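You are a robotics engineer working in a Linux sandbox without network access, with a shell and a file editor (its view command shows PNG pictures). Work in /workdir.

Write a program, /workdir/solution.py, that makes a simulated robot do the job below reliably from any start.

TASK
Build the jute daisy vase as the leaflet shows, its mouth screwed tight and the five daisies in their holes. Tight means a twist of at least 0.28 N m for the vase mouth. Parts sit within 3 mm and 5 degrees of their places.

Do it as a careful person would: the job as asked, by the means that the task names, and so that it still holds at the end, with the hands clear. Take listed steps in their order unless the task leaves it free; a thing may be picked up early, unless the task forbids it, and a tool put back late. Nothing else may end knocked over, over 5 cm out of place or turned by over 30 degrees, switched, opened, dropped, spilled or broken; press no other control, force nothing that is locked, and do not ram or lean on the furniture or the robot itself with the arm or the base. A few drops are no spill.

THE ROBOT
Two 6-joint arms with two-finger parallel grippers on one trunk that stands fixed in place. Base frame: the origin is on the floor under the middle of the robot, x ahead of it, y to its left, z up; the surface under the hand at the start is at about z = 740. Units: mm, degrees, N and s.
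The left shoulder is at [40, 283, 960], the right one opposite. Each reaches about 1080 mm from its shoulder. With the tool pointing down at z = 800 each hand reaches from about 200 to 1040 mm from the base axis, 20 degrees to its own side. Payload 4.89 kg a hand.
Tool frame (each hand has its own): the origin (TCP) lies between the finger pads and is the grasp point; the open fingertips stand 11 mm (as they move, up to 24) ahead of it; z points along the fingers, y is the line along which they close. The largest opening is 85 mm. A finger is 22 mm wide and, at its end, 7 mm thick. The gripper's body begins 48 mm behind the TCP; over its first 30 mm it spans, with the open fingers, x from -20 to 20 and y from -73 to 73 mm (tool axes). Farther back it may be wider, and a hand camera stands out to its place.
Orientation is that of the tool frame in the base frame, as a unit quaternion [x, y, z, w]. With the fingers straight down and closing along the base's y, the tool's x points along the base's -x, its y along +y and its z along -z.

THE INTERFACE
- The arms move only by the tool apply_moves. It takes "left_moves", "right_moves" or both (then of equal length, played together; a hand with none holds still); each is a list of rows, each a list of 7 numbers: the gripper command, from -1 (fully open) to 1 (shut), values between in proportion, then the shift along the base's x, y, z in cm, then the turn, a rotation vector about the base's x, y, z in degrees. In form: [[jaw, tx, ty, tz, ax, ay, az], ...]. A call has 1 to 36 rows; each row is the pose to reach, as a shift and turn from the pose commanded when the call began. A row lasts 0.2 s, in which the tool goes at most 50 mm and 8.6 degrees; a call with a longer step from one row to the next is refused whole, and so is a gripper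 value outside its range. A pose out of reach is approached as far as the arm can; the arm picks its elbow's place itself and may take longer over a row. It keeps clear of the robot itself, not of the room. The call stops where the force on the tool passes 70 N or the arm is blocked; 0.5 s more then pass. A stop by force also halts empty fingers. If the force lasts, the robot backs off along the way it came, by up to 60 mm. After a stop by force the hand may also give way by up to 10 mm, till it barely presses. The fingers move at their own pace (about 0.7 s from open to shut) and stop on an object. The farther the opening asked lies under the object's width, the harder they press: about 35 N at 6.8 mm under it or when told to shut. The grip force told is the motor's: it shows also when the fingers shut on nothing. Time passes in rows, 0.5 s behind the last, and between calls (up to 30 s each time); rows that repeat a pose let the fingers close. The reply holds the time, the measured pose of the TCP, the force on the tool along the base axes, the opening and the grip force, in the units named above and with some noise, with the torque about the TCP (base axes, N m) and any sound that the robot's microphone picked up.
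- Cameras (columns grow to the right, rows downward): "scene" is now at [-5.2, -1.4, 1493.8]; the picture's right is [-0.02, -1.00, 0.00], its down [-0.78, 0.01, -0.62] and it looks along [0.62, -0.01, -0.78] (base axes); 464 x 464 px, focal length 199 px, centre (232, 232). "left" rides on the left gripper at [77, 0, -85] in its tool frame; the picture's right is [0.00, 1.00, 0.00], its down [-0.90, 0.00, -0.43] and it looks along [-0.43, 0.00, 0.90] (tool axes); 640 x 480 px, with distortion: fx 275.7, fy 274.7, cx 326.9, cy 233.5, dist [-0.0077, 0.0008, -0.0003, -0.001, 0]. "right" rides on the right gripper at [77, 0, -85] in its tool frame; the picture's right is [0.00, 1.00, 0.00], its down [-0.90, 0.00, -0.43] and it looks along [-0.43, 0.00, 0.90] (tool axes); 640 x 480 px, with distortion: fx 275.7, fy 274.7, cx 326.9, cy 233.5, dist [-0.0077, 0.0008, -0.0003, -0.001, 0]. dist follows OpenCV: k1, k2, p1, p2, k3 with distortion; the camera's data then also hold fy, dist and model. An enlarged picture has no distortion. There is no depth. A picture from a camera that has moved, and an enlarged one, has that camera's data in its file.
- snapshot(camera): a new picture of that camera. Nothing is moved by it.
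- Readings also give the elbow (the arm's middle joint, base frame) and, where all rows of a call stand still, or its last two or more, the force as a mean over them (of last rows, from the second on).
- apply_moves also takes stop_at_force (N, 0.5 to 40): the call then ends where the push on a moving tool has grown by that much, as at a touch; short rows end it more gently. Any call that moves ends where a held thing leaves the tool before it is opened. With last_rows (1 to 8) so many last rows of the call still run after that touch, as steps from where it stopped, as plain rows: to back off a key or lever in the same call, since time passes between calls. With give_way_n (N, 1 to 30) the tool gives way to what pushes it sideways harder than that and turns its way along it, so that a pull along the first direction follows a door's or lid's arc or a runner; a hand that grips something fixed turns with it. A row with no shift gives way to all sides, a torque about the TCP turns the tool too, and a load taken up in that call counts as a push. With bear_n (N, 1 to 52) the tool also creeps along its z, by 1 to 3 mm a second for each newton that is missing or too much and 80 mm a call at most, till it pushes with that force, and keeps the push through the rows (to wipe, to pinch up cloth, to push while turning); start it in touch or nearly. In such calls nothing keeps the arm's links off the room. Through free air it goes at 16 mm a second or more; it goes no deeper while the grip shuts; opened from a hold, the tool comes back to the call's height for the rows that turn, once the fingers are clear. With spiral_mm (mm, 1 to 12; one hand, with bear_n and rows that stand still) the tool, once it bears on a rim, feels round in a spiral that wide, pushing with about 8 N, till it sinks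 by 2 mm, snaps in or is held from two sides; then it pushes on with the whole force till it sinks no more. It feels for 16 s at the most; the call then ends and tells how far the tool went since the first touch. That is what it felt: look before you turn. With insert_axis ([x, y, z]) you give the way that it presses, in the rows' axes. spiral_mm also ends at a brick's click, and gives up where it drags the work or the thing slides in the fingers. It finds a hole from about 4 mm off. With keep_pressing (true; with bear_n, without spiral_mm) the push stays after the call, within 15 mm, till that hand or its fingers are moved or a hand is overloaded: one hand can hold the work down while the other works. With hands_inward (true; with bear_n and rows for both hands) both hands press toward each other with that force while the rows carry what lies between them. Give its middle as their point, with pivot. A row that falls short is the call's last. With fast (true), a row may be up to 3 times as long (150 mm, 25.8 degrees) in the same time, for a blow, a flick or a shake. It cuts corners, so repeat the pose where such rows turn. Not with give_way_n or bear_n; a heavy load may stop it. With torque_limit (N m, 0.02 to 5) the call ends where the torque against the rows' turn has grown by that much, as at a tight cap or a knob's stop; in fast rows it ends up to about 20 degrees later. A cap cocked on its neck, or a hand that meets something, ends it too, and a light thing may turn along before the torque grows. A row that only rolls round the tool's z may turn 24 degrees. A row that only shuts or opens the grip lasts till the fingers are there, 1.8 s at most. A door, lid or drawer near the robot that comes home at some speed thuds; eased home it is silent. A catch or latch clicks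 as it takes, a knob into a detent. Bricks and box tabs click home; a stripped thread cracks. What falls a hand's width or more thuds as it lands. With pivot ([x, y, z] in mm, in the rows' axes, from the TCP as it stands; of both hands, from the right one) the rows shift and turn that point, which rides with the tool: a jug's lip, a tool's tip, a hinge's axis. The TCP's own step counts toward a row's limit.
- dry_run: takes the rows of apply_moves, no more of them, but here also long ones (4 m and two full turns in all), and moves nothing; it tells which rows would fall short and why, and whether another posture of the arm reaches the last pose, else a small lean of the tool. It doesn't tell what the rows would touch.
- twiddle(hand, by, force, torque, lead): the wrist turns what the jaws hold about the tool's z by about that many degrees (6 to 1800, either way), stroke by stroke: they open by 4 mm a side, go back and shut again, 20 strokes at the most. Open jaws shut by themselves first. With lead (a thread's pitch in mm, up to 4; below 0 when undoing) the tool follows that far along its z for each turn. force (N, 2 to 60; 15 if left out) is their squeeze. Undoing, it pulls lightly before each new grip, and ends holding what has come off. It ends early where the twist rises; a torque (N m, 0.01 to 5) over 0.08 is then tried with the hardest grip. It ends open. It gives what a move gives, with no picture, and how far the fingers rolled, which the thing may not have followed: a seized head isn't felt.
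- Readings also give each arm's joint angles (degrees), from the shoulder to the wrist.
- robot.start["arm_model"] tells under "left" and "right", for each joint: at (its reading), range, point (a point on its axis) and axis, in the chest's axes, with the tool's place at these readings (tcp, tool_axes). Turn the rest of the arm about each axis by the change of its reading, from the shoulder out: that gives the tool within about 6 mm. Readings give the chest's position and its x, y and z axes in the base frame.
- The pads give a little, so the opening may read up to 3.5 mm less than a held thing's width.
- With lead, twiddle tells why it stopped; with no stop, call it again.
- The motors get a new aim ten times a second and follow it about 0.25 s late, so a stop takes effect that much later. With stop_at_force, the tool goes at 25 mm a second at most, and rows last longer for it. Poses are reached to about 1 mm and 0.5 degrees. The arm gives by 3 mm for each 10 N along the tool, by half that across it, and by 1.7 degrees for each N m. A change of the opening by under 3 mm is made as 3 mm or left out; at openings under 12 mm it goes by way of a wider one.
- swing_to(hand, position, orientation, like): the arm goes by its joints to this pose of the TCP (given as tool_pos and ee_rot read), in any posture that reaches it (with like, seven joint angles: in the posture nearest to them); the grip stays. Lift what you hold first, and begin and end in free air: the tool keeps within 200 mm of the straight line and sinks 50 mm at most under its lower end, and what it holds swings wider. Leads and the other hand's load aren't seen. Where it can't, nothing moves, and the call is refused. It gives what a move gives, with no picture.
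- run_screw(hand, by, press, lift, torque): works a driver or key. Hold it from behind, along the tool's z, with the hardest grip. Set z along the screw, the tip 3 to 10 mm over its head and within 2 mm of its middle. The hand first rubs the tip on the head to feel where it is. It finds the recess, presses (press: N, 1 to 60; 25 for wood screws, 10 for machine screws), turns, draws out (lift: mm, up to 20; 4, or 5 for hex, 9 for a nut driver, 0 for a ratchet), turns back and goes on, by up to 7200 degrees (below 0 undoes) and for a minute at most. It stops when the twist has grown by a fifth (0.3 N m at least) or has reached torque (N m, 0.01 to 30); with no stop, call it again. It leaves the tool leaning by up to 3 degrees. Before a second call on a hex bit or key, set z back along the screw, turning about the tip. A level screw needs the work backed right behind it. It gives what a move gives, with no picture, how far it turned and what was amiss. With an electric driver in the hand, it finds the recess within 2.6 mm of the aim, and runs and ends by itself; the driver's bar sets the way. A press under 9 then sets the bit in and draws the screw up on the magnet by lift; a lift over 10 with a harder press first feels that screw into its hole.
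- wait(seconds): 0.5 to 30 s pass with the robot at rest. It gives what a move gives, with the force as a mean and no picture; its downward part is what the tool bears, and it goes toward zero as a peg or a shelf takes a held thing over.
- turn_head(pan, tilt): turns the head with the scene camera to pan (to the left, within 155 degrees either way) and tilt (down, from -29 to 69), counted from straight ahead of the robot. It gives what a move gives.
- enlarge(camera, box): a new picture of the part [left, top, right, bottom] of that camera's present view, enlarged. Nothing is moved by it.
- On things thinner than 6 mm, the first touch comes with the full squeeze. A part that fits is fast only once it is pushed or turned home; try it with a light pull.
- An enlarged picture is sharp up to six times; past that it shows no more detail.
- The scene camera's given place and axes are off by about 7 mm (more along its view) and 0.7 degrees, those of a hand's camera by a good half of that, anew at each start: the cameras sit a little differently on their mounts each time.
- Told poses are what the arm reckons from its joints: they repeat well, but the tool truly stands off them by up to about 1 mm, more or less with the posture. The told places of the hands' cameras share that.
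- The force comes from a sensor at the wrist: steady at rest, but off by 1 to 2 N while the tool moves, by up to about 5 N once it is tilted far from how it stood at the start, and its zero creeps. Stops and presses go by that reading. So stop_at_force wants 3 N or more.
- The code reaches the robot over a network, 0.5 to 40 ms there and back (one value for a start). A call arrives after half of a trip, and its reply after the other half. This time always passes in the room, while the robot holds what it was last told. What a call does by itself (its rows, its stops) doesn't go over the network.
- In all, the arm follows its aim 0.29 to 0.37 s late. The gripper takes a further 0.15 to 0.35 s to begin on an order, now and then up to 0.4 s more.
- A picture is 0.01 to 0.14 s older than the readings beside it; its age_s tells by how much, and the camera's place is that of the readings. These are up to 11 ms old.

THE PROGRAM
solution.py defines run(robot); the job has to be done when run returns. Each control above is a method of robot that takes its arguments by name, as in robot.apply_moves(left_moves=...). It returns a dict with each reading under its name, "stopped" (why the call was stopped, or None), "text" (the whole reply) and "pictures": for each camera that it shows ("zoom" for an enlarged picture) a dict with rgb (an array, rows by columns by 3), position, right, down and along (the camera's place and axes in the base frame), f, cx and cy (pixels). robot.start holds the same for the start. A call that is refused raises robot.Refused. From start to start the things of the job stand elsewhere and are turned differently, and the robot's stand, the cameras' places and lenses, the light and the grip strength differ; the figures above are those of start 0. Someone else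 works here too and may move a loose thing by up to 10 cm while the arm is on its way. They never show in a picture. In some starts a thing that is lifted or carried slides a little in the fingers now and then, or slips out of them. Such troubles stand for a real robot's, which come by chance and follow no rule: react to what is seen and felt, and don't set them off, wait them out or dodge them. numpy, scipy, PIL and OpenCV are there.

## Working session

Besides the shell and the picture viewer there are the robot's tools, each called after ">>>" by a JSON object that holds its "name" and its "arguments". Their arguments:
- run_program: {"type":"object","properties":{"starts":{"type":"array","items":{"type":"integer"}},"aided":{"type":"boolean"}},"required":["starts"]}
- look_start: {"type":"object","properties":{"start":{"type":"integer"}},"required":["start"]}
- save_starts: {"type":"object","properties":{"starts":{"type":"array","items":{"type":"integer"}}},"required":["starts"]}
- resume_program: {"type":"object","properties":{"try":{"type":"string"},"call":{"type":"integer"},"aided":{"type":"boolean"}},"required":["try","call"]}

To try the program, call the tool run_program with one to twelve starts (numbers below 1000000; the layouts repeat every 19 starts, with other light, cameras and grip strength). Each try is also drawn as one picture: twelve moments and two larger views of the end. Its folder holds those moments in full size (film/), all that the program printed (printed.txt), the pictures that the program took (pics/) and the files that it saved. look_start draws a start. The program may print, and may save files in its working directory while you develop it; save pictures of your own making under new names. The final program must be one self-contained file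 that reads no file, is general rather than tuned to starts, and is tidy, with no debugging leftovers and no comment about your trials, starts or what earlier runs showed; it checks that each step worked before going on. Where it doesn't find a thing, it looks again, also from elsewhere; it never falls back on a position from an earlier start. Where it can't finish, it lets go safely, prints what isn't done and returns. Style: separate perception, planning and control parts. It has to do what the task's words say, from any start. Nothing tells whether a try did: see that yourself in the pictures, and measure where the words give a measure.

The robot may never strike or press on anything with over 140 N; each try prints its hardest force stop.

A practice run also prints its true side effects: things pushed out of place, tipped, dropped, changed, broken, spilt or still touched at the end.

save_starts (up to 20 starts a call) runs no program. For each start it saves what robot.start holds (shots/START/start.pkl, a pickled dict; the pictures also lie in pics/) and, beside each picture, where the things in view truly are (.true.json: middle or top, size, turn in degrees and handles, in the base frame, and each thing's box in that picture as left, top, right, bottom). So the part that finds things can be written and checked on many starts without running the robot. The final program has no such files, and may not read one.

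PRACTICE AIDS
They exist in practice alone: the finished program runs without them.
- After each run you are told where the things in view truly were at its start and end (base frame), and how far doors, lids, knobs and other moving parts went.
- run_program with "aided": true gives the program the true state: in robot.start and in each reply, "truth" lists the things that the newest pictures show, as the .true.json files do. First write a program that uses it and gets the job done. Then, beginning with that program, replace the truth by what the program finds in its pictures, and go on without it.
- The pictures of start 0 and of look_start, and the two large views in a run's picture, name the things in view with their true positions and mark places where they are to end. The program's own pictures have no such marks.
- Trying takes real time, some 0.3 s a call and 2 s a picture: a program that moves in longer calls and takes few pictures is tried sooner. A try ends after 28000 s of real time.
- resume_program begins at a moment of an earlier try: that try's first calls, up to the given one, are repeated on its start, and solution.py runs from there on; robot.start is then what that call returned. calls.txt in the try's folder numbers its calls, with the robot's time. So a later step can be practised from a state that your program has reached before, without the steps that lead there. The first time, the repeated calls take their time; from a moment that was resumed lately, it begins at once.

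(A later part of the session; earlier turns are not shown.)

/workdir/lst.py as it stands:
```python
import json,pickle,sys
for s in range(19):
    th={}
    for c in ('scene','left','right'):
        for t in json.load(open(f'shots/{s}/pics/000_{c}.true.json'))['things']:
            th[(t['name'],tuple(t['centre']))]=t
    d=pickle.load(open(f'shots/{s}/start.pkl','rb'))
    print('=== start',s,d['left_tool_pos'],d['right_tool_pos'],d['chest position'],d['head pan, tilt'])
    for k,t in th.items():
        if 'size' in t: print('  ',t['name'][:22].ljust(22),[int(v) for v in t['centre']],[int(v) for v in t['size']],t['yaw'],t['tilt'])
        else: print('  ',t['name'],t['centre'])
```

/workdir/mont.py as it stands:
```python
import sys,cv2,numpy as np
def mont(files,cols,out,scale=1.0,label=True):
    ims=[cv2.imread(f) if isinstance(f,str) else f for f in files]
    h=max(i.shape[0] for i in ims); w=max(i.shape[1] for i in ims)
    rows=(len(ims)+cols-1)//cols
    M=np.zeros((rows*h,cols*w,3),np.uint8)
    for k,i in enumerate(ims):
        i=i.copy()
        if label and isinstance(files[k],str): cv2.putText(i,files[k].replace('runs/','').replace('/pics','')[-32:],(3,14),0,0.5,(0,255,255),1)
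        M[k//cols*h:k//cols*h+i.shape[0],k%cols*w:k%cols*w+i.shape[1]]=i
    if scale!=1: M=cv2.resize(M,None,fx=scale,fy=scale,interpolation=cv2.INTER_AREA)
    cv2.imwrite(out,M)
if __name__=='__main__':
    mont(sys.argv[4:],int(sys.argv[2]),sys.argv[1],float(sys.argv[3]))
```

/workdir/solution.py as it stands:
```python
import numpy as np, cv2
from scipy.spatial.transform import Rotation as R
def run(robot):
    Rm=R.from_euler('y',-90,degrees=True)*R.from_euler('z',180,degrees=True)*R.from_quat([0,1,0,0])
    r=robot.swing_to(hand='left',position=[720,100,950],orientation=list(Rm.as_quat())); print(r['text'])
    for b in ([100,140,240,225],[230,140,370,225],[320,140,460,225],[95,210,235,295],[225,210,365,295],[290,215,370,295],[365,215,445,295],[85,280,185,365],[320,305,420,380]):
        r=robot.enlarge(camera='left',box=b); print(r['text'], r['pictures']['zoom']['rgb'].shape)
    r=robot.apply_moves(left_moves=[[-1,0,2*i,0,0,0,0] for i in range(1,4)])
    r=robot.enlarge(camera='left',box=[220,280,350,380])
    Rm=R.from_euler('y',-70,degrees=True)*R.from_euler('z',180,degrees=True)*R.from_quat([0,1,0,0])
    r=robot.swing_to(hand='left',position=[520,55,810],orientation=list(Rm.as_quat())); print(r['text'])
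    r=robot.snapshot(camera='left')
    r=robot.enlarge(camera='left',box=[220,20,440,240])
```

View /workdir/m1.png

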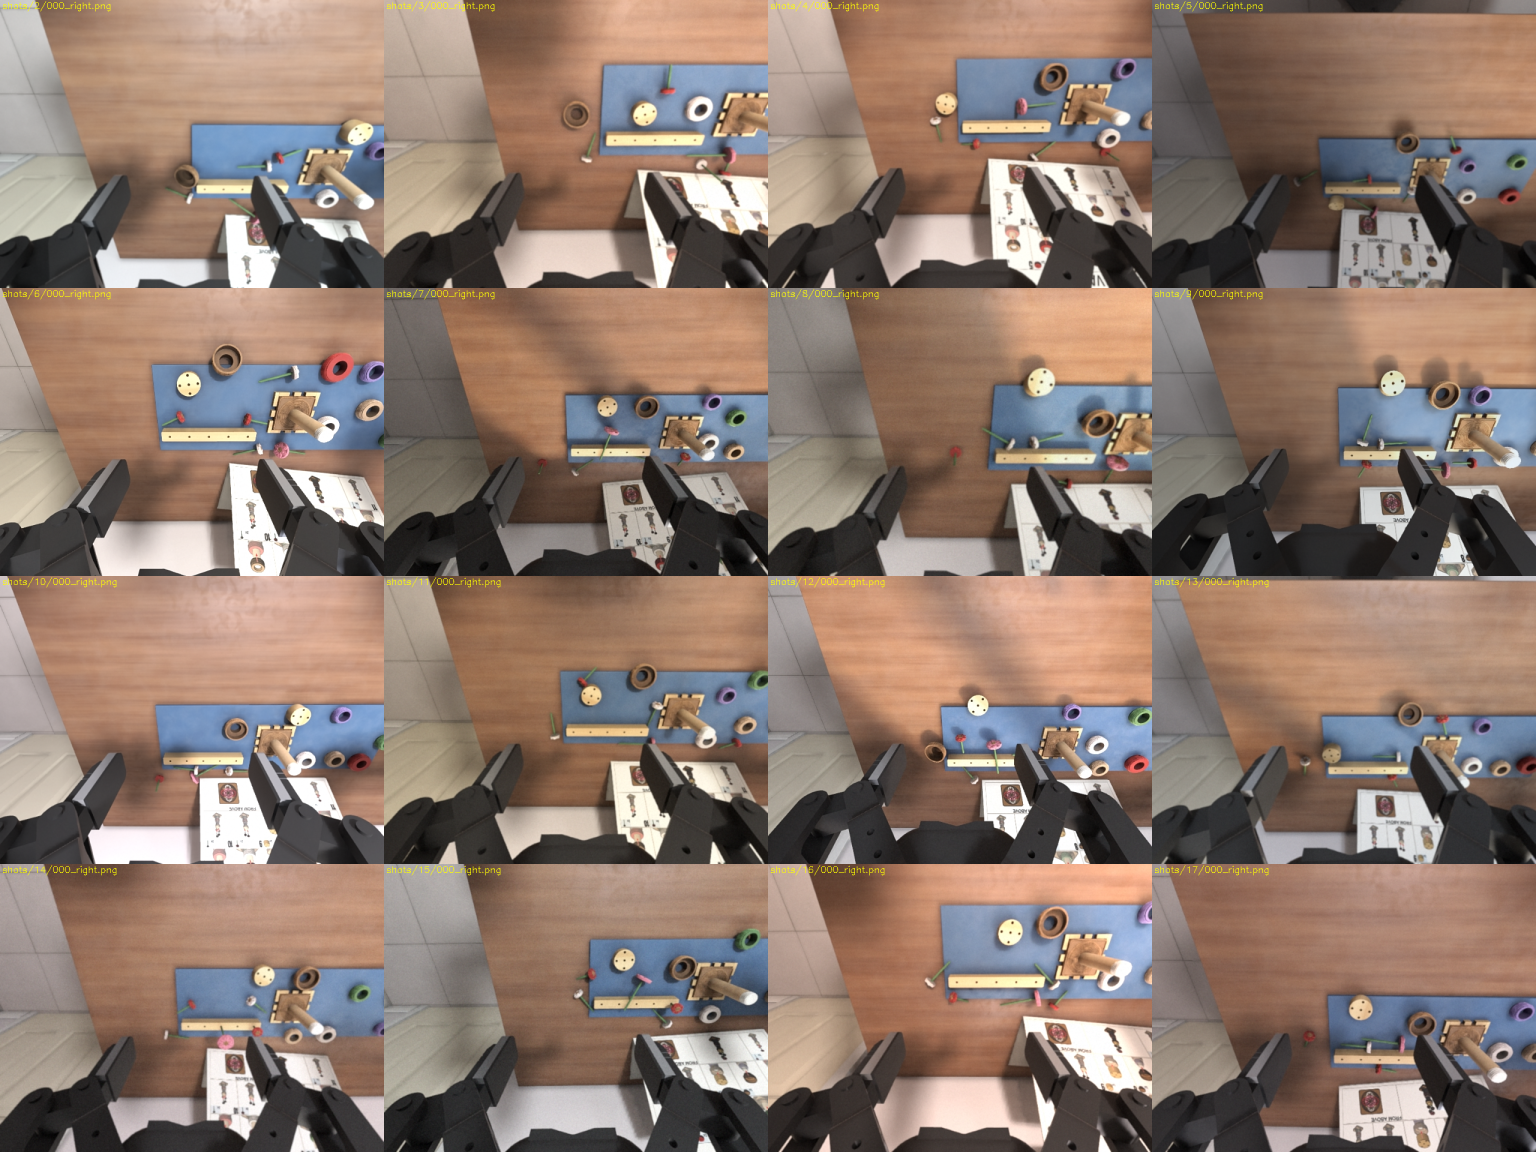

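```bash
mkdir -p /workdir/src /workdir/exp; cd /workdir; cat > exp/base.py <<'E'
import numpy as np, cv2, pickle
from scipy.spatial.transform import Rotation as Rot
X,Y,Z=np.eye(3)
def unit(v):
    v=np.asarray(v,float); return v/np.linalg.norm(v)
def frame(z,x):
    z=unit(z); x=unit(np.asarray(x,float)-z*np.dot(x,z)); return np.column_stack([x,np.cross(z,x),z])
def turn(axis,deg): return Rot.from_rotvec(unit(axis)*np.radians(deg)).as_matrix()
DOWN=frame(-Z,-X)
MOUNT_P=np.array([76.5,0,-84.3]); _a=np.radians(25.6)
MOUNT_R=np.column_stack([[0,1,0],[-np.cos(_a),0,-np.sin(_a)],[-np.sin(_a),0,np.cos(_a)]])
def jaw_for(gap): return float(np.clip(1-2*gap/85,-1,1))
def tip(gap): return 11+np.sqrt(57.15**2-(gap/2-4.9)**2)-43.04
class Arm:
    def __init__(s,robot,name):
        s.robot=robot; s.name=name; s.side=1 if name=='left' else -1; s.jaw=-1.0; s.take(robot.start)
    def take(s,r):
        n=s.name; s.r=r
        s.pos=np.array(r[n+'_tool_pos']); s.rot=Rot.from_quat(r[n+'_ee_rot']).as_matrix()
        s.force=np.array(r[n+'_ft_force']); s.torque=np.array(r[n+'_ft_torque']); s.gap=r[n+'_finger_gap']; s.grip=r[n+'_grasp_force']
        return r
    def wrist_axis(s,p,z):
        d=p-242*z-np.array([60,420*s.side,960]); phi=np.arctan2(d[1],d[0])+np.arcsin(s.side*133.9/np.hypot(d[0],d[1]))
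        return unit(np.cross(z,[-np.sin(phi),np.cos(phi),0]))
    def roll(s,p,R):
        e=s.wrist_axis(p,R[:,2]); return np.degrees(np.arctan2(np.dot(np.cross(e,-R[:,0]),R[:,2]),np.dot(e,-R[:,0])))
    def path(s,p0,R0,p1,R1,step=40,dstep=7):
        r0,r1=s.roll(p0,R0),s.roll(p1,R1)
        def at(t):
            p=p0+(p1-p0)*t; z=unit(R0[:,2]*(1-t)+R1[:,2]*t)
            return p,frame(z,-turn(z,r0+(r1-r0)*t)@s.wrist_axis(p,z))
        P=[at(t) for t in np.linspace(0,1,13)]
        ang=max(np.degrees(Rot.from_matrix(a[1].T@b[1]).magnitude()) for a,b in zip(P,P[1:]))*12
        n=int(max(np.linalg.norm(p1-p0)/step,ang/dstep))+1
        return [at(t) for t in np.arange(1,n+1)/n]
    def play(s,poses,**kw):
        r=None
        for i in range(0,len(poses),36):
            rows=[[s.jaw,*((p-s.pos)/10),*np.degrees(Rot.from_matrix(R@s.rot.T).as_rotvec())] for p,R in poses[i:i+36]]
            r=s.take(s.robot.apply_moves(**{s.name+'_moves':[[float(v) for v in row] for row in rows]},**kw))
            if r['stopped']: print('  stopped:',r['stopped']); break
        return r
    def go(s,p,R=None,gap=None,step=40,dstep=7,rest=1,**kw):
        if gap is not None: s.jaw=jaw_for(gap)
        R=s.rot if R is None else R; p=np.array(p,float)
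        P=s.path(s.pos,s.rot,p,R,step,dstep)
        return s.play(P+[P[-1]]*rest,**kw)
    def set_gap(s,gap,rows=5):
        s.jaw=jaw_for(gap); return s.play([(s.pos,s.rot)]*rows)
    def aim(s,cam,target,up):
        Rc=frame(np.array(target,float)-cam,np.cross(up,np.array(target,float)-cam)*-1)
        R=Rc@MOUNT_R.T
        return np.array(cam)-R@MOUNT_P,R
    def zoom(s,target,k):
        Rc=s.rot@MOUNT_R; v=Rc.T@(np.array(target,float)-s.pos-s.rot@MOUNT_P)
        u=np.array([326.9+275.7*v[0]/v[2],233.5+274.7*v[1]/v[2]]); h=np.array([320,240])/k
        u=np.clip(u,h,np.array([640,480])-h)
        return s.robot.enlarge(camera=s.name,box=[int(round(t)) for t in (*(u-h),*(u+h))])
    def snap(s): return s.robot.snapshot(camera=s.name)
    def show(s,tag): print(tag,'t',s.r['clock'],'pos',s.pos,'F',s.force,'T',s.torque,'gap',s.gap,'grip',s.grip,extra(s.r))
def extra(r):
    return ' | '.join(l for l in r['text'].split('\n') if not l.startswith(('left_','right_','chest','head','clock','left joints','right joints')))
def truth(robot,name,r=None):
    r=r or robot.snapshot(camera='scene')
    return [t for t in r['truth'] if t['name'].startswith(name)]
E
cat > exp/e1.py <<'E'
def run(robot):
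    L,Rr=Arm(robot,'left'),Arm(robot,'right')
    # side views of parts
    Rr.go([600,-400,1050])
    for tgt,cam in (([675,55,812],[500,55,850]),([595,287,758],[470,287,810]),([579,-42,764],[460,-42,815])):
        p,R=L.aim(np.array(cam,float),tgt,Z); print(p,L.roll(p,R))
        break
    for tgt,k in (([570,66,768],3),([595,287,768],3),([675,55,875],2),([579,-42,779],3)):
        for off in ([0,0,150],[-110,0,110]):
            p=np.array(tgt,float)+off+[76.5,0,-84.3]+[0,0,40]
            if off[0]: p+=[0,0,10]
            L.go([L.pos[0],L.pos[1],980],DOWN); L.go([p[0],p[1],980],DOWN); L.go(p,DOWN); L.zoom(tgt,k)
    L.go([L.pos[0],L.pos[1],1000],DOWN); L.go([450,300,1000],DOWN)
    for tgt,k in (([570,-192,775],3),([697,-205,758],2),([729,-146,830],1.5)):
        for off in ([0,0,190],[-110,0,170]):
            p=np.array(tgt,float)+off+[76.5,0,-84.3]
            Rr.go([Rr.pos[0],Rr.pos[1],980],DOWN); Rr.go([p[0],p[1],980],DOWN); Rr.go(p,DOWN); Rr.zoom(tgt,k)
    Rr.go([Rr.pos[0],Rr.pos[1],980],DOWN); Rr.go([450,-100,950],DOWN)
    # view right gripper from the left camera
    R=frame(-Y*np.cos(np.radians(0))-Z*0.3,-Z)
    L.go([450,180,1000],frame([0,-1,-0.45],-Z)); L.snap(); L.show('L')
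    Rr.go(Rr.pos,turn(Z,90)@DOWN); L.snap(); Rr.show('R')
    Rr.set_gap(35); L.snap(); Rr.show('R')
    Rr.set_gap(0); L.snap(); Rr.show('R')
    for g in (85,60,45,30,5):
        Rr.go([450,-100,790],DOWN,gap=g,rest=4); Rr.go([450,-100,745],stop_at_force=4,step=3); Rr.show('touch %d'%g); Rr.go([450,-100,790])
E
cat exp/base.py exp/e1.py > solution.py
```

```text
(no output)
```

>>> {"name": "run_program", "arguments": {"starts": [0], "aided": true}}

```text
start 0: the program ran to its end; ended at 122 s after 84 calls; force stops 0; side effects: none; picture: runs/005_start0/film.png
truly, at the start (base frame, mm): green wound ring middle [570.0, 66.0, 758.0], turned -9.0 degrees; cream wound ring middle [702.0, 185.0, 758.0], turned 89.0 degrees; red wound ring middle [595.0, 287.0, 758.0], turned -134.0 degrees; beige wound ring middle [769.0, 263.0, 758.0], turned -133.0 degrees; purple wound ring middle [750.0, 343.0, 758.0], turned -89.0 degrees; five-hole stem block middle [570.0, -192.0, 762.0], turned -164.0 degrees; short twine daisy middle [743.0, -329.0, 749.0], turned 133.0 degrees; short twine daisy middle [771.0, 28.0, 764.0], turned -154.0 degrees; middling twine daisy middle [764.0, -63.0, 788.0], turned -104.0 degrees; middling twine daisy middle [697.0, -205.0, 758.0], turned 3.0 degrees; tall twine daisy middle [729.0, -146.0, 803.0], turned -90.0 degrees; vase mouth middle [579.0, -42.0, 764.0], turned 10.0 degrees; vase foot middle [675.0, 55.0, 812.0], turned -90.0 degrees; project board middle [675.0, 55.0, 756.0], turned -90.0 degrees; light switch rocker middle [1085.0, -470.0, 1193.0], turned to 7.0 degrees (shut -7.0, open 7.0)
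truly, at the end (base frame, mm): green wound ring middle [570.0, 66.0, 758.0], turned -9.0 degrees; cream wound ring middle [702.0, 185.0, 758.0], turned 89.0 degrees; red wound ring middle [595.0, 287.0, 758.0], turned -134.0 degrees; beige wound ring middle [769.0, 263.0, 758.0], turned -133.0 degrees; five-hole stem block middle [570.0, -192.0, 762.0], turned -164.0 degrees; short twine daisy middle [743.0, -329.0, 749.0], turned 133.0 degrees; short twine daisy middle [771.0, 28.0, 764.0], turned -154.0 degrees; middling twine daisy middle [764.0, -63.0, 788.0], turned -104.0 degrees; middling twine daisy middle [697.0, -205.0, 758.0], turned 3.0 degrees; tall twine daisy middle [729.0, -146.0, 803.0], turned -90.0 degrees; vase mouth middle [579.0, -42.0, 764.0], turned 10.0 degrees; project board middle [675.0, 55.0, 756.0], turned -90.0 degrees; vase foot middle [675.0, 55.0, 812.0], turned -90.0 degrees
truly, parts that move: light switch rocker turns from -7 (shut) to 7 (open) degrees: 7 at the start, 7 to 7 on the way, 7 at the end
[-0.24  0.01 -0.05] gap 85.2 grip 0.0 
R t 84.6 pos [450.4 -99.9 950.4] F [ 0.   0.1 -0.2] T [-0.01  0.    0.01] gap 85.2 grip 0.0 
R t 87.2 pos [450.4 -99.9 950.5] F [ 0.2  0.2 -0.3] T [-0.03  0.03  0.01] gap 35.3 grip 0.0 
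R t 89.5 pos [450.4 -99.9 950.5] F [0.1 0.3 0.1] T [-0.03  0.02  0.01] gap 0.0 grip 26.9 
  stopped: stopped in row 15 (right hand): the force on the tool changed by as much as was asked; the commanded pose now lies on the row's line, as far along as the tool got
touch 85 t 97.3 pos [ 450.1 -100.   751.2] F [-0.5  0.6  1.1] T [-0.13 -0.07  0.02] gap 85.2 grip 0.3 stopped in row 15 (right hand): the force on the tool changed by as much as was asked; the commanded pose now lies on the row's line, as far along as the tool got
  stopped: stopped in row 13 (right hand): the force on the tool changed by as much as was asked; the commanded pose now lies on the row's line, as far along as the tool got
touch 60 t 103.3 pos [ 449.4 -100.1  759.1] F [-0.7 -1.2  1.9] T [ 0.06 -0.06  0.02] gap 60.5 grip 0.0 stopped in row 13 (right hand): the force on the tool changed by as much as was asked; the commanded pose now lies on the row's line, as far along as the tool got
  stopped: stopped in row 12 (right hand): the force on the tool changed by as much as was asked; the commanded pose now lies on the row's line, as far along as the tool got
touch 45 t 109.0 pos [450.1 -99.7 762.1] F [-0.3 -0.5  0.3] T [ 0.02 -0.02  0.02] gap 45.1 grip 0.1 stopped in row 12 (right hand): the force on the tool changed by as much as was asked; the commanded pose now lies on the row's line, as far along as the tool got
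  stopped: stopped in row 12 (right hand): the force on the tool changed by as much as was asked; the commanded pose now lies on the row's line, as far along as the tool got
touch 30 t 114.7 pos [450.3 -99.3 763.8] F [0.  0.1 0.8] T [-0.08 -0.04  0.03] gap 30.5 grip 0.1 stopped in row 12 (right hand): the force on the tool changed by as much as was asked; the commanded pose now lies on the row's line, as far along as the tool got
  stopped: stopped in row 12 (right hand): the force on the tool changed by as much as was asked; the commanded pose now lies on the row's line, as far along as the tool got
touch 5 t 120.4 pos [ 450.1 -100.3  764.6] F [0.5 0.2 1.1] T [-0.07  0.08  0.04] gap 4.8 grip 0.2 stopped in row 12 (right hand): the force on the tool changed by as much as was asked; the commanded pose now lies on the row's line, as far along as the tool got
```

```bash
cd /workdir; P=runs/005_start0/pics; ls $P/*.png | xargs -n1 basename | tr '\n' ' '; F=($(ls $P/*zoom.png)); python3 mont.py m1.png 4 0.75 ${F[@]}; python3 mont.py m2.png 2 1 $(ls $P/*left.png | tail -4)
```

```text
000_left.png 000_right.png 000_scene.png 006_zoom.png 010_zoom.png 015_zoom.png 020_zoom.png 025_zoom.png 029_zoom.png 034_zoom.png 039_zoom.png 046_zoom.png 051_zoom.png 056_zoom.png 061_zoom.png 065_zoom.png 070_zoom.png 075_left.png 078_left.png 080_left.png 082_left.png 
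```

View /workdir/m1.png

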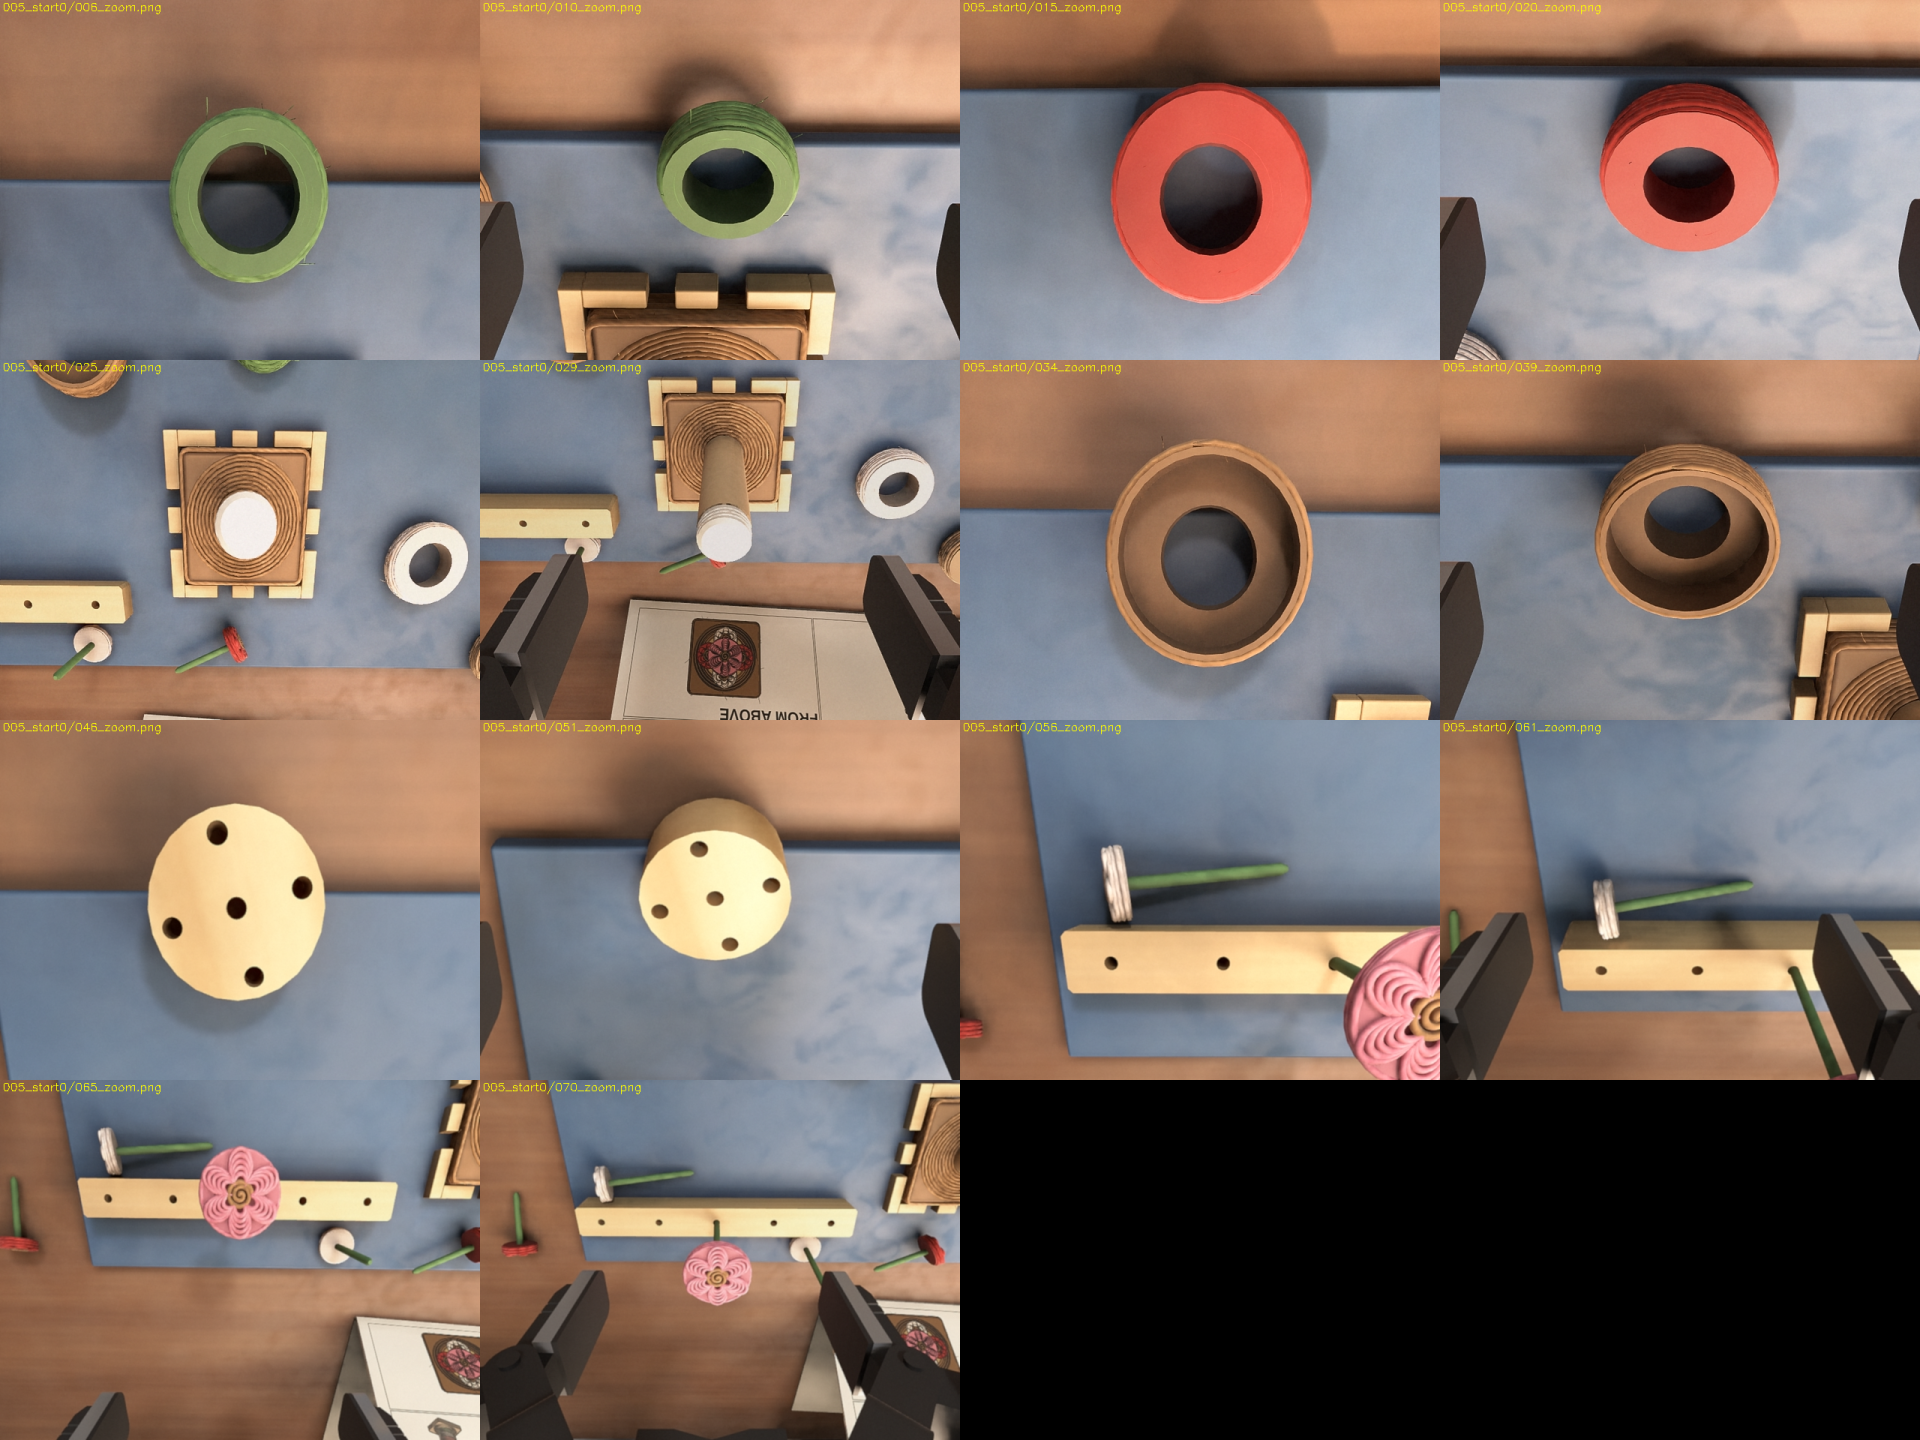

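View /workdir/m2.png

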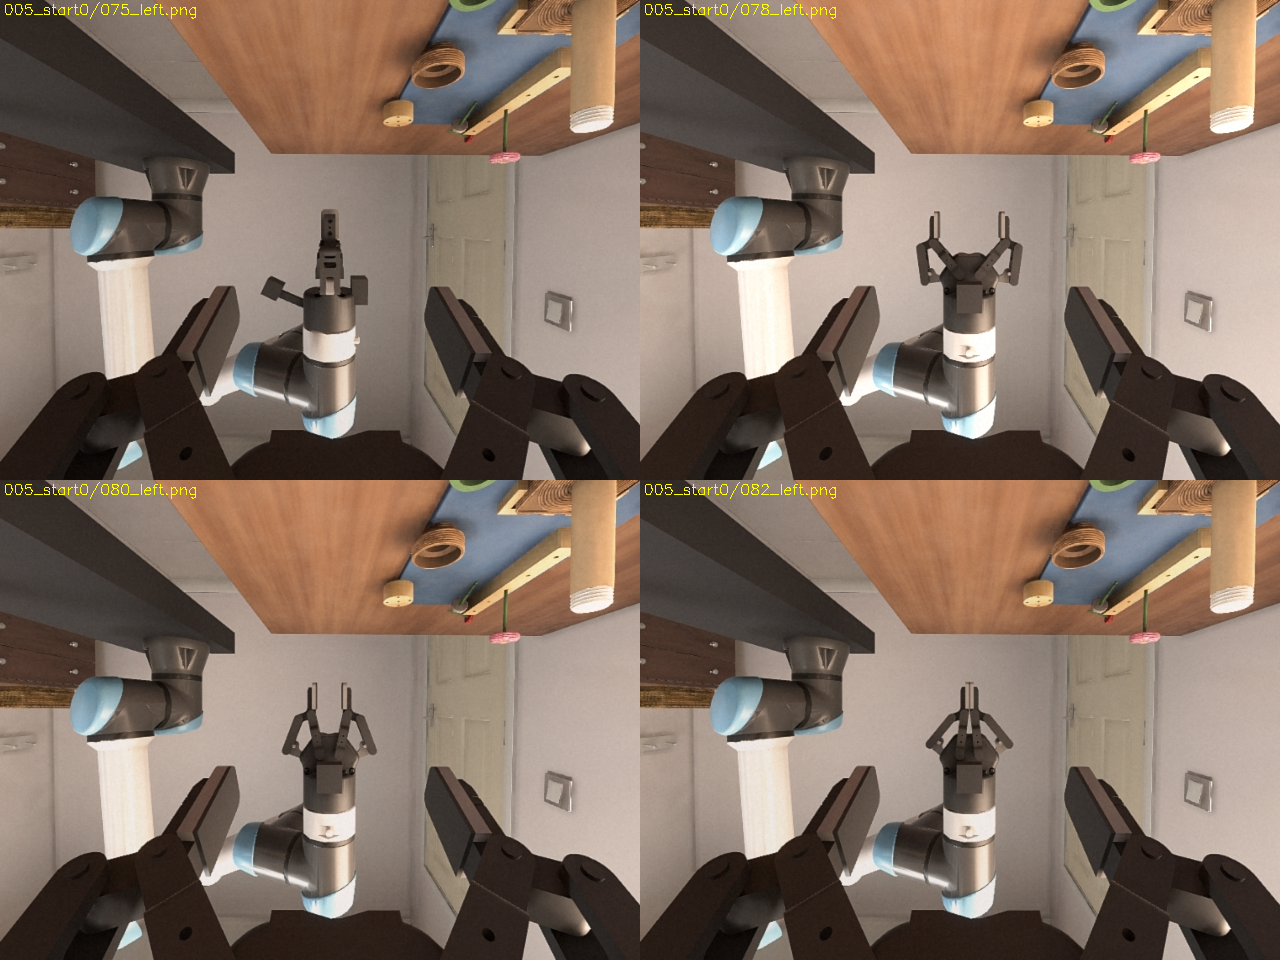

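```bash
cd /workdir; cat > tools.py <<'E'
import json,cv2,numpy as np,glob
def load(path):
    d=json.load(open(path.replace('.png','.json')))
    for k in ('position','right','down','along'): d[k]=np.array(d[k],float)
    d['rgb']=cv2.imread(path)[:,:,::-1].copy()
    return d
def proj(d,P):
    v=(np.asarray(P,float)-d['position'])@np.column_stack([d['right'],d['down'],d['along']])
    x=v[...,0]/v[...,2]; y=v[...,1]/v[...,2]
    if 'dist' in d:
        k1,k2,p1,p2,_=d['dist']; r=x*x+y*y; s=1+k1*r+k2*r*r
        x,y=x*s+2*p1*x*y+p2*(r+2*x*x),y*s+p1*(r+2*y*y)+2*p2*x*y
    return np.stack([d['cx']+d['f']*x,d['cy']+d.get('fy',d['f'])*y],-1)
def rect(d,o,u,v,ur,vr,s,grid=10):
    a=np.arange(ur[0],ur[1],1/s); b=np.arange(vr[0],vr[1],1/s)
    P=np.array(o,float)+a[None,:,None]*np.array(u,float)+b[:,None,None]*np.array(v,float)
    m=proj(d,P).astype(np.float32)
    im=cv2.remap(d['rgb'][:,:,::-1].copy(),m[...,0],m[...,1],cv2.INTER_CUBIC)
    if grid:
        ov=im.copy()
        for t in range(int(np.ceil(ur[0]/grid))*grid,int(ur[1])+1,grid):
            x=int(round((t-ur[0])*s)); cv2.line(ov,(x,0),(x,im.shape[0]),(0,255,255),1); cv2.putText(im,str(t),(x+1,10),0,0.33,(255,255,255),1); cv2.putText(ov,str(t),(x+1,10),0,0.33,(255,255,255),1)
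        for t in range(int(np.ceil(vr[0]/grid))*grid,int(vr[1])+1,grid):
            y=int(round((t-vr[0])*s)); cv2.line(ov,(0,y),(im.shape[1],y),(0,255,255),1); cv2.putText(im,str(t),(1,y-1),0,0.33,(255,255,255),1); cv2.putText(ov,str(t),(1,y-1),0,0.33,(255,255,255),1)
        im=cv2.addWeighted(im,0.7,ov,0.3,0)
    return im
E
python3 - <<'E'
from tools import *
from mont import mont
P='runs/005_start0/pics/'
ims=[rect(load(P+f),[450.3,-100,950.4],[-1,0,0],[0,0,1],(-90,110),(-30,300),2.4,20) for f in ('075_left.png','078_left.png','080_left.png','082_left.png')]
mont(ims,4,'m1.png')
print(json.load(open(P+'006_zoom.json')))
E
```

```text
{'position': [569.9, 65.9, 957.7], 'right': [-0.0048, 1.0, -0.0008], 'down': [0.9025, 0.0046, 0.4306], 'along': [0.4307, 0.0014, -0.9025], 'f': 818.5, 'cx': 317.2, 'cy': 633.4, 'age_s': 0.03}
```

View /workdir/m1.png

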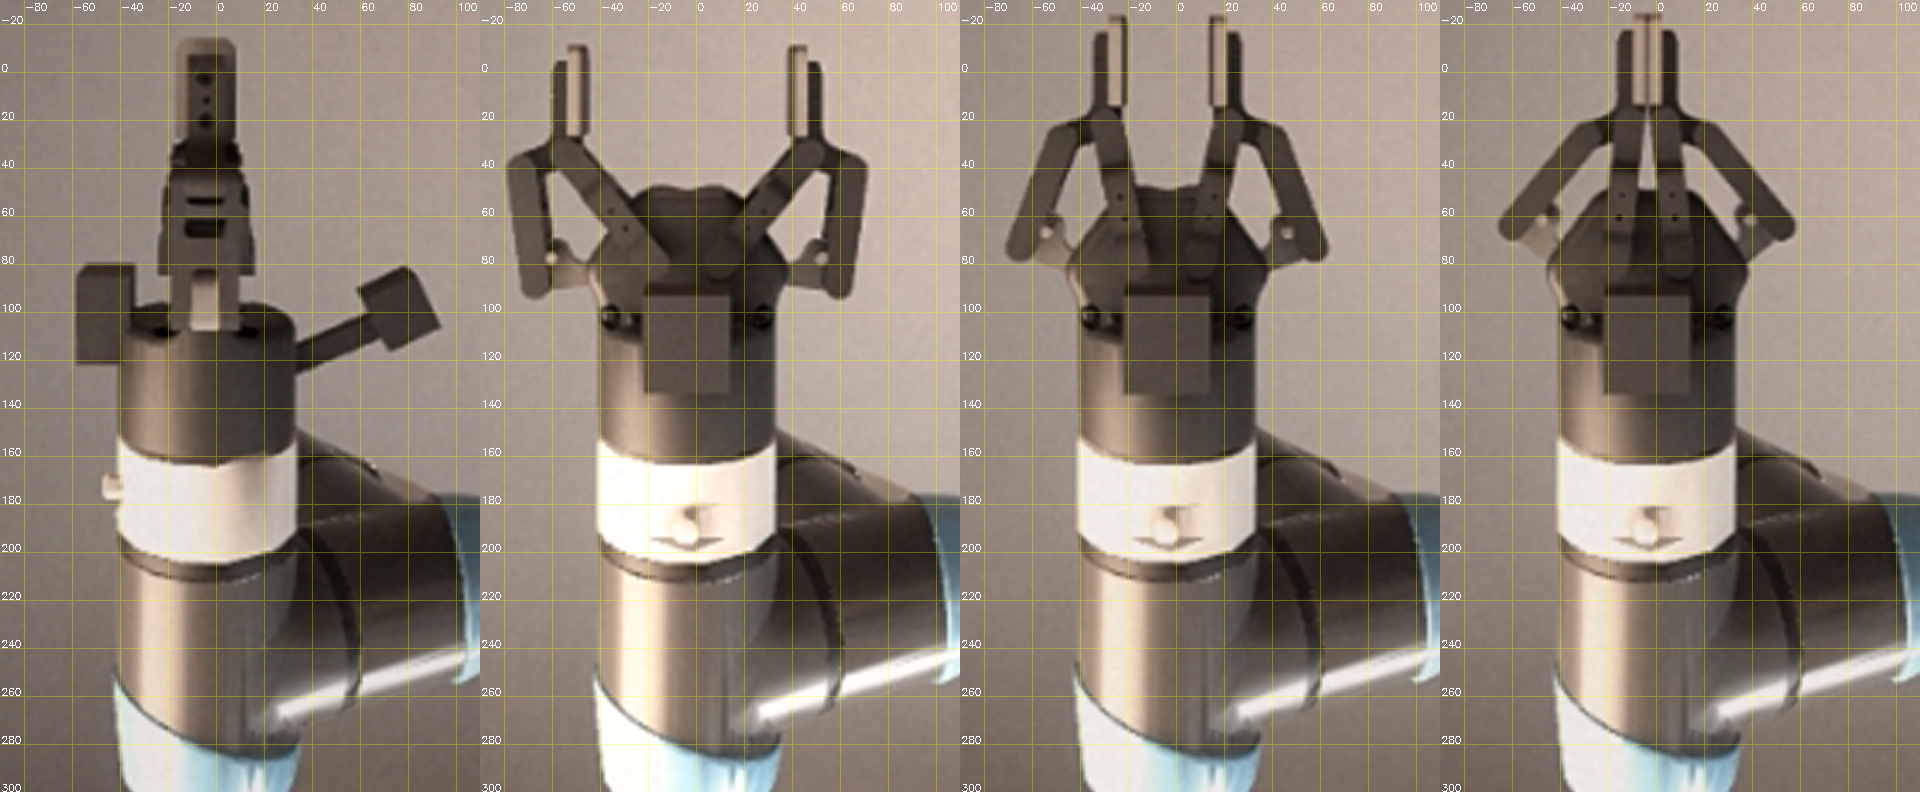

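```bash
cd /workdir
cat > exp/e2.py <<'E'
def survey_pose(cam,target,yaw):
    d=unit(np.array(target,float)-cam); R0=turn(Z,yaw)@DOWN
    v=R0@unit([-np.sin(np.radians(7)),0,np.cos(np.radians(7))])
    ax=np.cross(v,d); R=turn(ax,np.degrees(np.arcsin(np.linalg.norm(ax))))@R0
    return cam-R@MOUNT_P,R
def run(robot):
    import time; t0=time.time()
    arms=L,Rr=Arm(robot,'left'),Arm(robot,'right')
    for a in arms: a.go([450,a.side*560,1080],DOWN,rest=0)
    r=robot.enlarge(camera='scene',box=[92,92,372,372])
    T={}
    for t in r['truth']: T[t['name']+str(t['centre'])]=t
    B=np.array(truth(robot,'vase foot',r)[0]['centre']); B[2]=755
    p=r['pictures']['zoom']; v=np.array([B[0]+250,B[1]+40,870])-p['position']
    u=np.array([v@p['right'],v@p['down']])/(v@p['along'])*robot.start['pictures']['scene']['f']+232
    robot.enlarge(camera='scene',box=[int(u[0]-60),int(u[1]-60),int(u[0]+60),int(u[1]+60)])
    for a in arms:
        s=a.side; C=B+[15,s*195,0]
        for off,yaw in (((20,s*170,370),-s*90),((-170,-s*40,370),0),((60,-s*170,370),s*90),((110,s*40,400),s*150)):
            p,R=survey_pose(C+off,C,yaw); print(a.name,p.round(),round(a.roll(p,R)))
            a.go(p,R,rest=2); r=robot.enlarge(camera=a.name,box=[139,0,515,282])
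            print(np.round(a.pos-p,1),a.r[a.name+'_joint angles'])
            for t in r['truth']: T[t['name']+str(t['centre'])]=t
        a.go([450,a.side*560,1080],DOWN,rest=0)
    pickle.dump(list(T.values()),open('truth.pkl','wb'))
    print('\n'*3,'.'*1400,time.time()-t0)
E
cat exp/base.py exp/e2.py > solution.py
```

```text
(no output)
```

>>> {"name": "run_program", "arguments": {"starts": [0], "aided": true}}

```text
start 0: the program crashed; ended at 5 s after 3 calls; force stops 0; side effects: none; picture: runs/006_start0/film.png
truly, at the start (base frame, mm): green wound ring middle [570.0, 66.0, 758.0], turned -9.0 degrees; cream wound ring middle [702.0, 185.0, 758.0], turned 89.0 degrees; red wound ring middle [595.0, 287.0, 758.0], turned -134.0 degrees; beige wound ring middle [769.0, 263.0, 758.0], turned -133.0 degrees; purple wound ring middle [750.0, 343.0, 758.0], turned -89.0 degrees; five-hole stem block middle [570.0, -192.0, 762.0], turned -164.0 degrees; short twine daisy middle [743.0, -329.0, 749.0], turned 133.0 degrees; short twine daisy middle [771.0, 28.0, 764.0], turned -154.0 degrees; middling twine daisy middle [764.0, -63.0, 788.0], turned -104.0 degrees; middling twine daisy middle [697.0, -205.0, 758.0], turned 3.0 degrees; tall twine daisy middle [729.0, -146.0, 803.0], turned -90.0 degrees; vase mouth middle [579.0, -42.0, 764.0], turned 10.0 degrees; vase foot middle [675.0, 55.0, 812.0], turned -90.0 degrees; project board middle [675.0, 55.0, 756.0], turned -90.0 degrees; light switch rocker middle [1085.0, -470.0, 1193.0], turned to 7.0 degrees (shut -7.0, open 7.0)
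truly, at the end (base frame, mm): green wound ring middle [570.0, 66.0, 758.0], turned -9.0 degrees; cream wound ring middle [702.0, 185.0, 758.0], turned 89.0 degrees; red wound ring middle [595.0, 287.0, 758.0], turned -134.0 degrees; beige wound ring middle [769.0, 263.0, 758.0], turned -133.0 degrees; purple wound ring middle [750.0, 343.0, 758.0], turned -89.0 degrees; five-hole stem block middle [570.0, -192.0, 762.0], turned -164.0 degrees; short twine daisy middle [743.0, -329.0, 749.0], turned 133.0 degrees; short twine daisy middle [771.0, 28.0, 764.0], turned -154.0 degrees; middling twine daisy middle [764.0, -63.0, 788.0], turned -104.0 degrees; middling twine daisy middle [697.0, -205.0, 758.0], turned 3.0 degrees; tall twine daisy middle [729.0, -146.0, 803.0], turned -90.0 degrees; vase mouth middle [579.0, -42.0, 764.0], turned 10.0 degrees
truly, parts that move: light switch rocker turns from -7 (shut) to 7 (open) degrees: 7 at the start, 7 to 7 on the way, 7 at the end
Traceback (most recent call last):
  File "solution.py", line 78, in run
    B=np.array(truth(robot,'vase foot',r)[0]['centre']); B[2]=755
               ~~~~~~~~~~~~~~~~~~~~~~~~~~^^^
IndexError: list index out of range
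```

```bash
cd /workdir; D=$(ls -d runs/* | tail -1); ls $D; head -16 $D/printed.txt; python3 mont.py m1.png 4 0.7 $D/pics/*zoom.png
```

```text
calls.txt
film
film.png
pics
printed.txt
solution.py
Traceback (most recent call last):
  File "solution.py", line 78, in run
    B=np.array(truth(robot,'vase foot',r)[0]['centre']); B[2]=755
               ~~~~~~~~~~~~~~~~~~~~~~~~~~^^^
IndexError: list index out of range
```

View /workdir/m1.png

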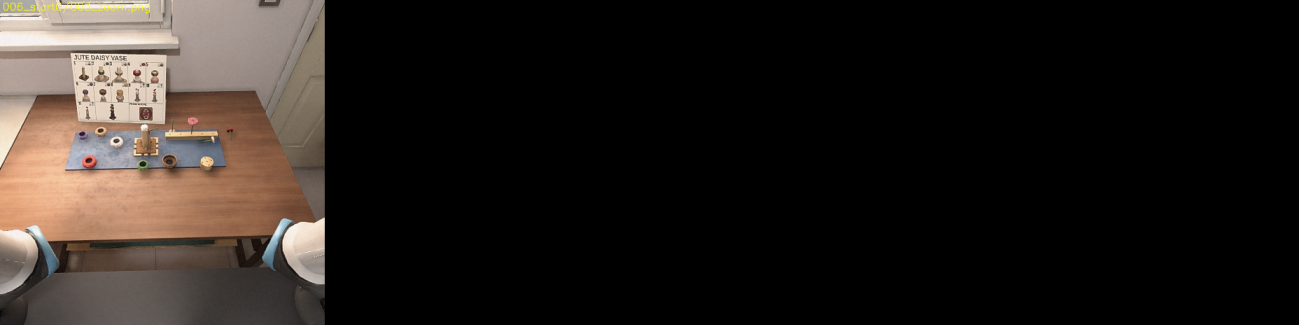

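```bash
cd /workdir; python3 - <<'E'
s=open('exp/e2.py').read()
s=s.replace("B=np.array(truth(robot,'vase foot',r)[0]['centre']); B[2]=755","B=board(r['pictures']['zoom']); print(B)")
s=s.replace("def run(robot)","""def board(p):
    gx,gy=np.meshgrid(np.arange(350,1100,3.),np.arange(-700,700,3.),indexing='ij')
    v=(np.dstack([gx,gy,gx*0+749])-p['position'])@np.column_stack([p['right'],p['down'],p['along']])
    m=(v[...,:2]/v[...,2:]*p['f']+[p['cx'],p['cy']]).astype(np.float32)
    im=cv2.remap(np.ascontiguousarray(p['rgb']),m[...,0],m[...,1],cv2.INTER_LINEAR).astype(float)
    k=(im[...,2]>im[...,0]*1.05).astype(np.uint8)
    k=cv2.morphologyEx(k,cv2.MORPH_CLOSE,np.ones((9,9)))
    n,l,st,c=cv2.connectedComponentsWithStats(k); i=1+np.argmax(st[1:,4])
    (x,y),wh,a=cv2.minAreaRect(np.column_stack([gx[l==i],gy[l==i]]).astype(np.float32)); print(wh,a)
    return np.array([x,y,755])
def run(robot)""")
s=s.replace("print('\\n'*3,'.'*1400,time.time()-t0)","")
s=s.replace("; print(a.name,p.round(),round(a.roll(p,R)))","").replace("print(np.round(a.pos-p,1),a.r[a.name+'_joint angles'])","if np.linalg.norm(a.pos-p)>2: print('short',a.name,yaw,np.round(a.pos-p,1),a.r[a.name+'_joint angles'])")
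open('exp/e2.py','w').write(s)
E
cat exp/base.py exp/e2.py > solution.py
```

```text
(no output)
```

>>> {"name": "run_program", "arguments": {"starts": [2], "aided": true}}

```text
start 2: the program ran to its end; ended at 42 s after 22 calls; force stops 0; side effects: none; picture: runs/007_start2/film.png
truly, at the start (base frame, mm): green wound ring middle [674.0, 236.0, 758.0], turned -16.0 degrees; cream wound ring middle [875.0, 95.0, 758.0], turned 83.0 degrees; red wound ring middle [747.0, 358.0, 758.0], turned -23.0 degrees; beige wound ring middle [775.0, 245.0, 758.0], turned -170.0 degrees; purple wound ring middle [725.0, 165.0, 758.0], turned -90.0 degrees; five-hole stem block middle [675.0, 88.0, 762.0], turned 49.0 degrees; short twine daisy middle [732.0, -45.0, 764.0], turned 26.0 degrees; short twine daisy middle [860.0, 172.0, 764.0], turned 151.0 degrees; middling twine daisy middle [770.0, -122.0, 758.0], turned -169.0 degrees; middling twine daisy middle [863.0, -312.0, 753.0], turned 166.0 degrees; tall twine daisy middle [921.0, -127.0, 752.0], turned -36.0 degrees; vase mouth middle [794.0, -285.0, 761.0], turned -2.0 degrees; vase foot middle [775.0, 55.0, 812.0], turned -90.0 degrees; project board middle [775.0, 55.0, 756.0], turned -90.0 degrees
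truly, at the end (base frame, mm): green wound ring middle [674.0, 236.0, 758.0], turned -16.0 degrees; cream wound ring middle [875.0, 95.0, 758.0], turned 83.0 degrees; red wound ring middle [747.0, 358.0, 758.0], turned -23.0 degrees; beige wound ring middle [775.0, 245.0, 758.0], turned -170.0 degrees; purple wound ring middle [725.0, 165.0, 758.0], turned -90.0 degrees; five-hole stem block middle [675.0, 88.0, 762.0], turned 49.0 degrees; short twine daisy middle [732.0, -45.0, 764.0], turned 26.0 degrees; short twine daisy middle [860.0, 172.0, 764.0], turned 151.0 degrees; middling twine daisy middle [770.0, -122.0, 758.0], turned -169.0 degrees; middling twine daisy middle [863.0, -312.0, 753.0], turned 166.0 degrees; tall twine daisy middle [921.0, -127.0, 752.0], turned -36.0 degrees; vase mouth middle [794.0, -285.0, 761.0], turned -2.0 degrees
(309.70062255859375, 228.60638427734375) 88.97696685791016
[788.69921875 242.14822388 755.        ]
short right -90 [-87.8 -29.1  -1.2] [30.6, 64.6, 0.0, 2.6, 72.2, 103.0, 54.8]
short right -150 [-60.7  87.6  -8.5] [28.3, 64.0, 0.0, 2.9, 71.3, 99.3, 72.6]
```

```bash
cd /workdir; D=$(ls -d runs/* | tail -1); ls $D; tail -3 $D/calls.txt; python3 mont.py m1.png 4 0.7 $D/pics/*zoom.png
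```

```text
calls.txt
film
film.png
pics
printed.txt
solution.py
truth.pkl
20 37.9 s apply_moves
21 37.9 s enlarge
22 42.4 s apply_moves
```

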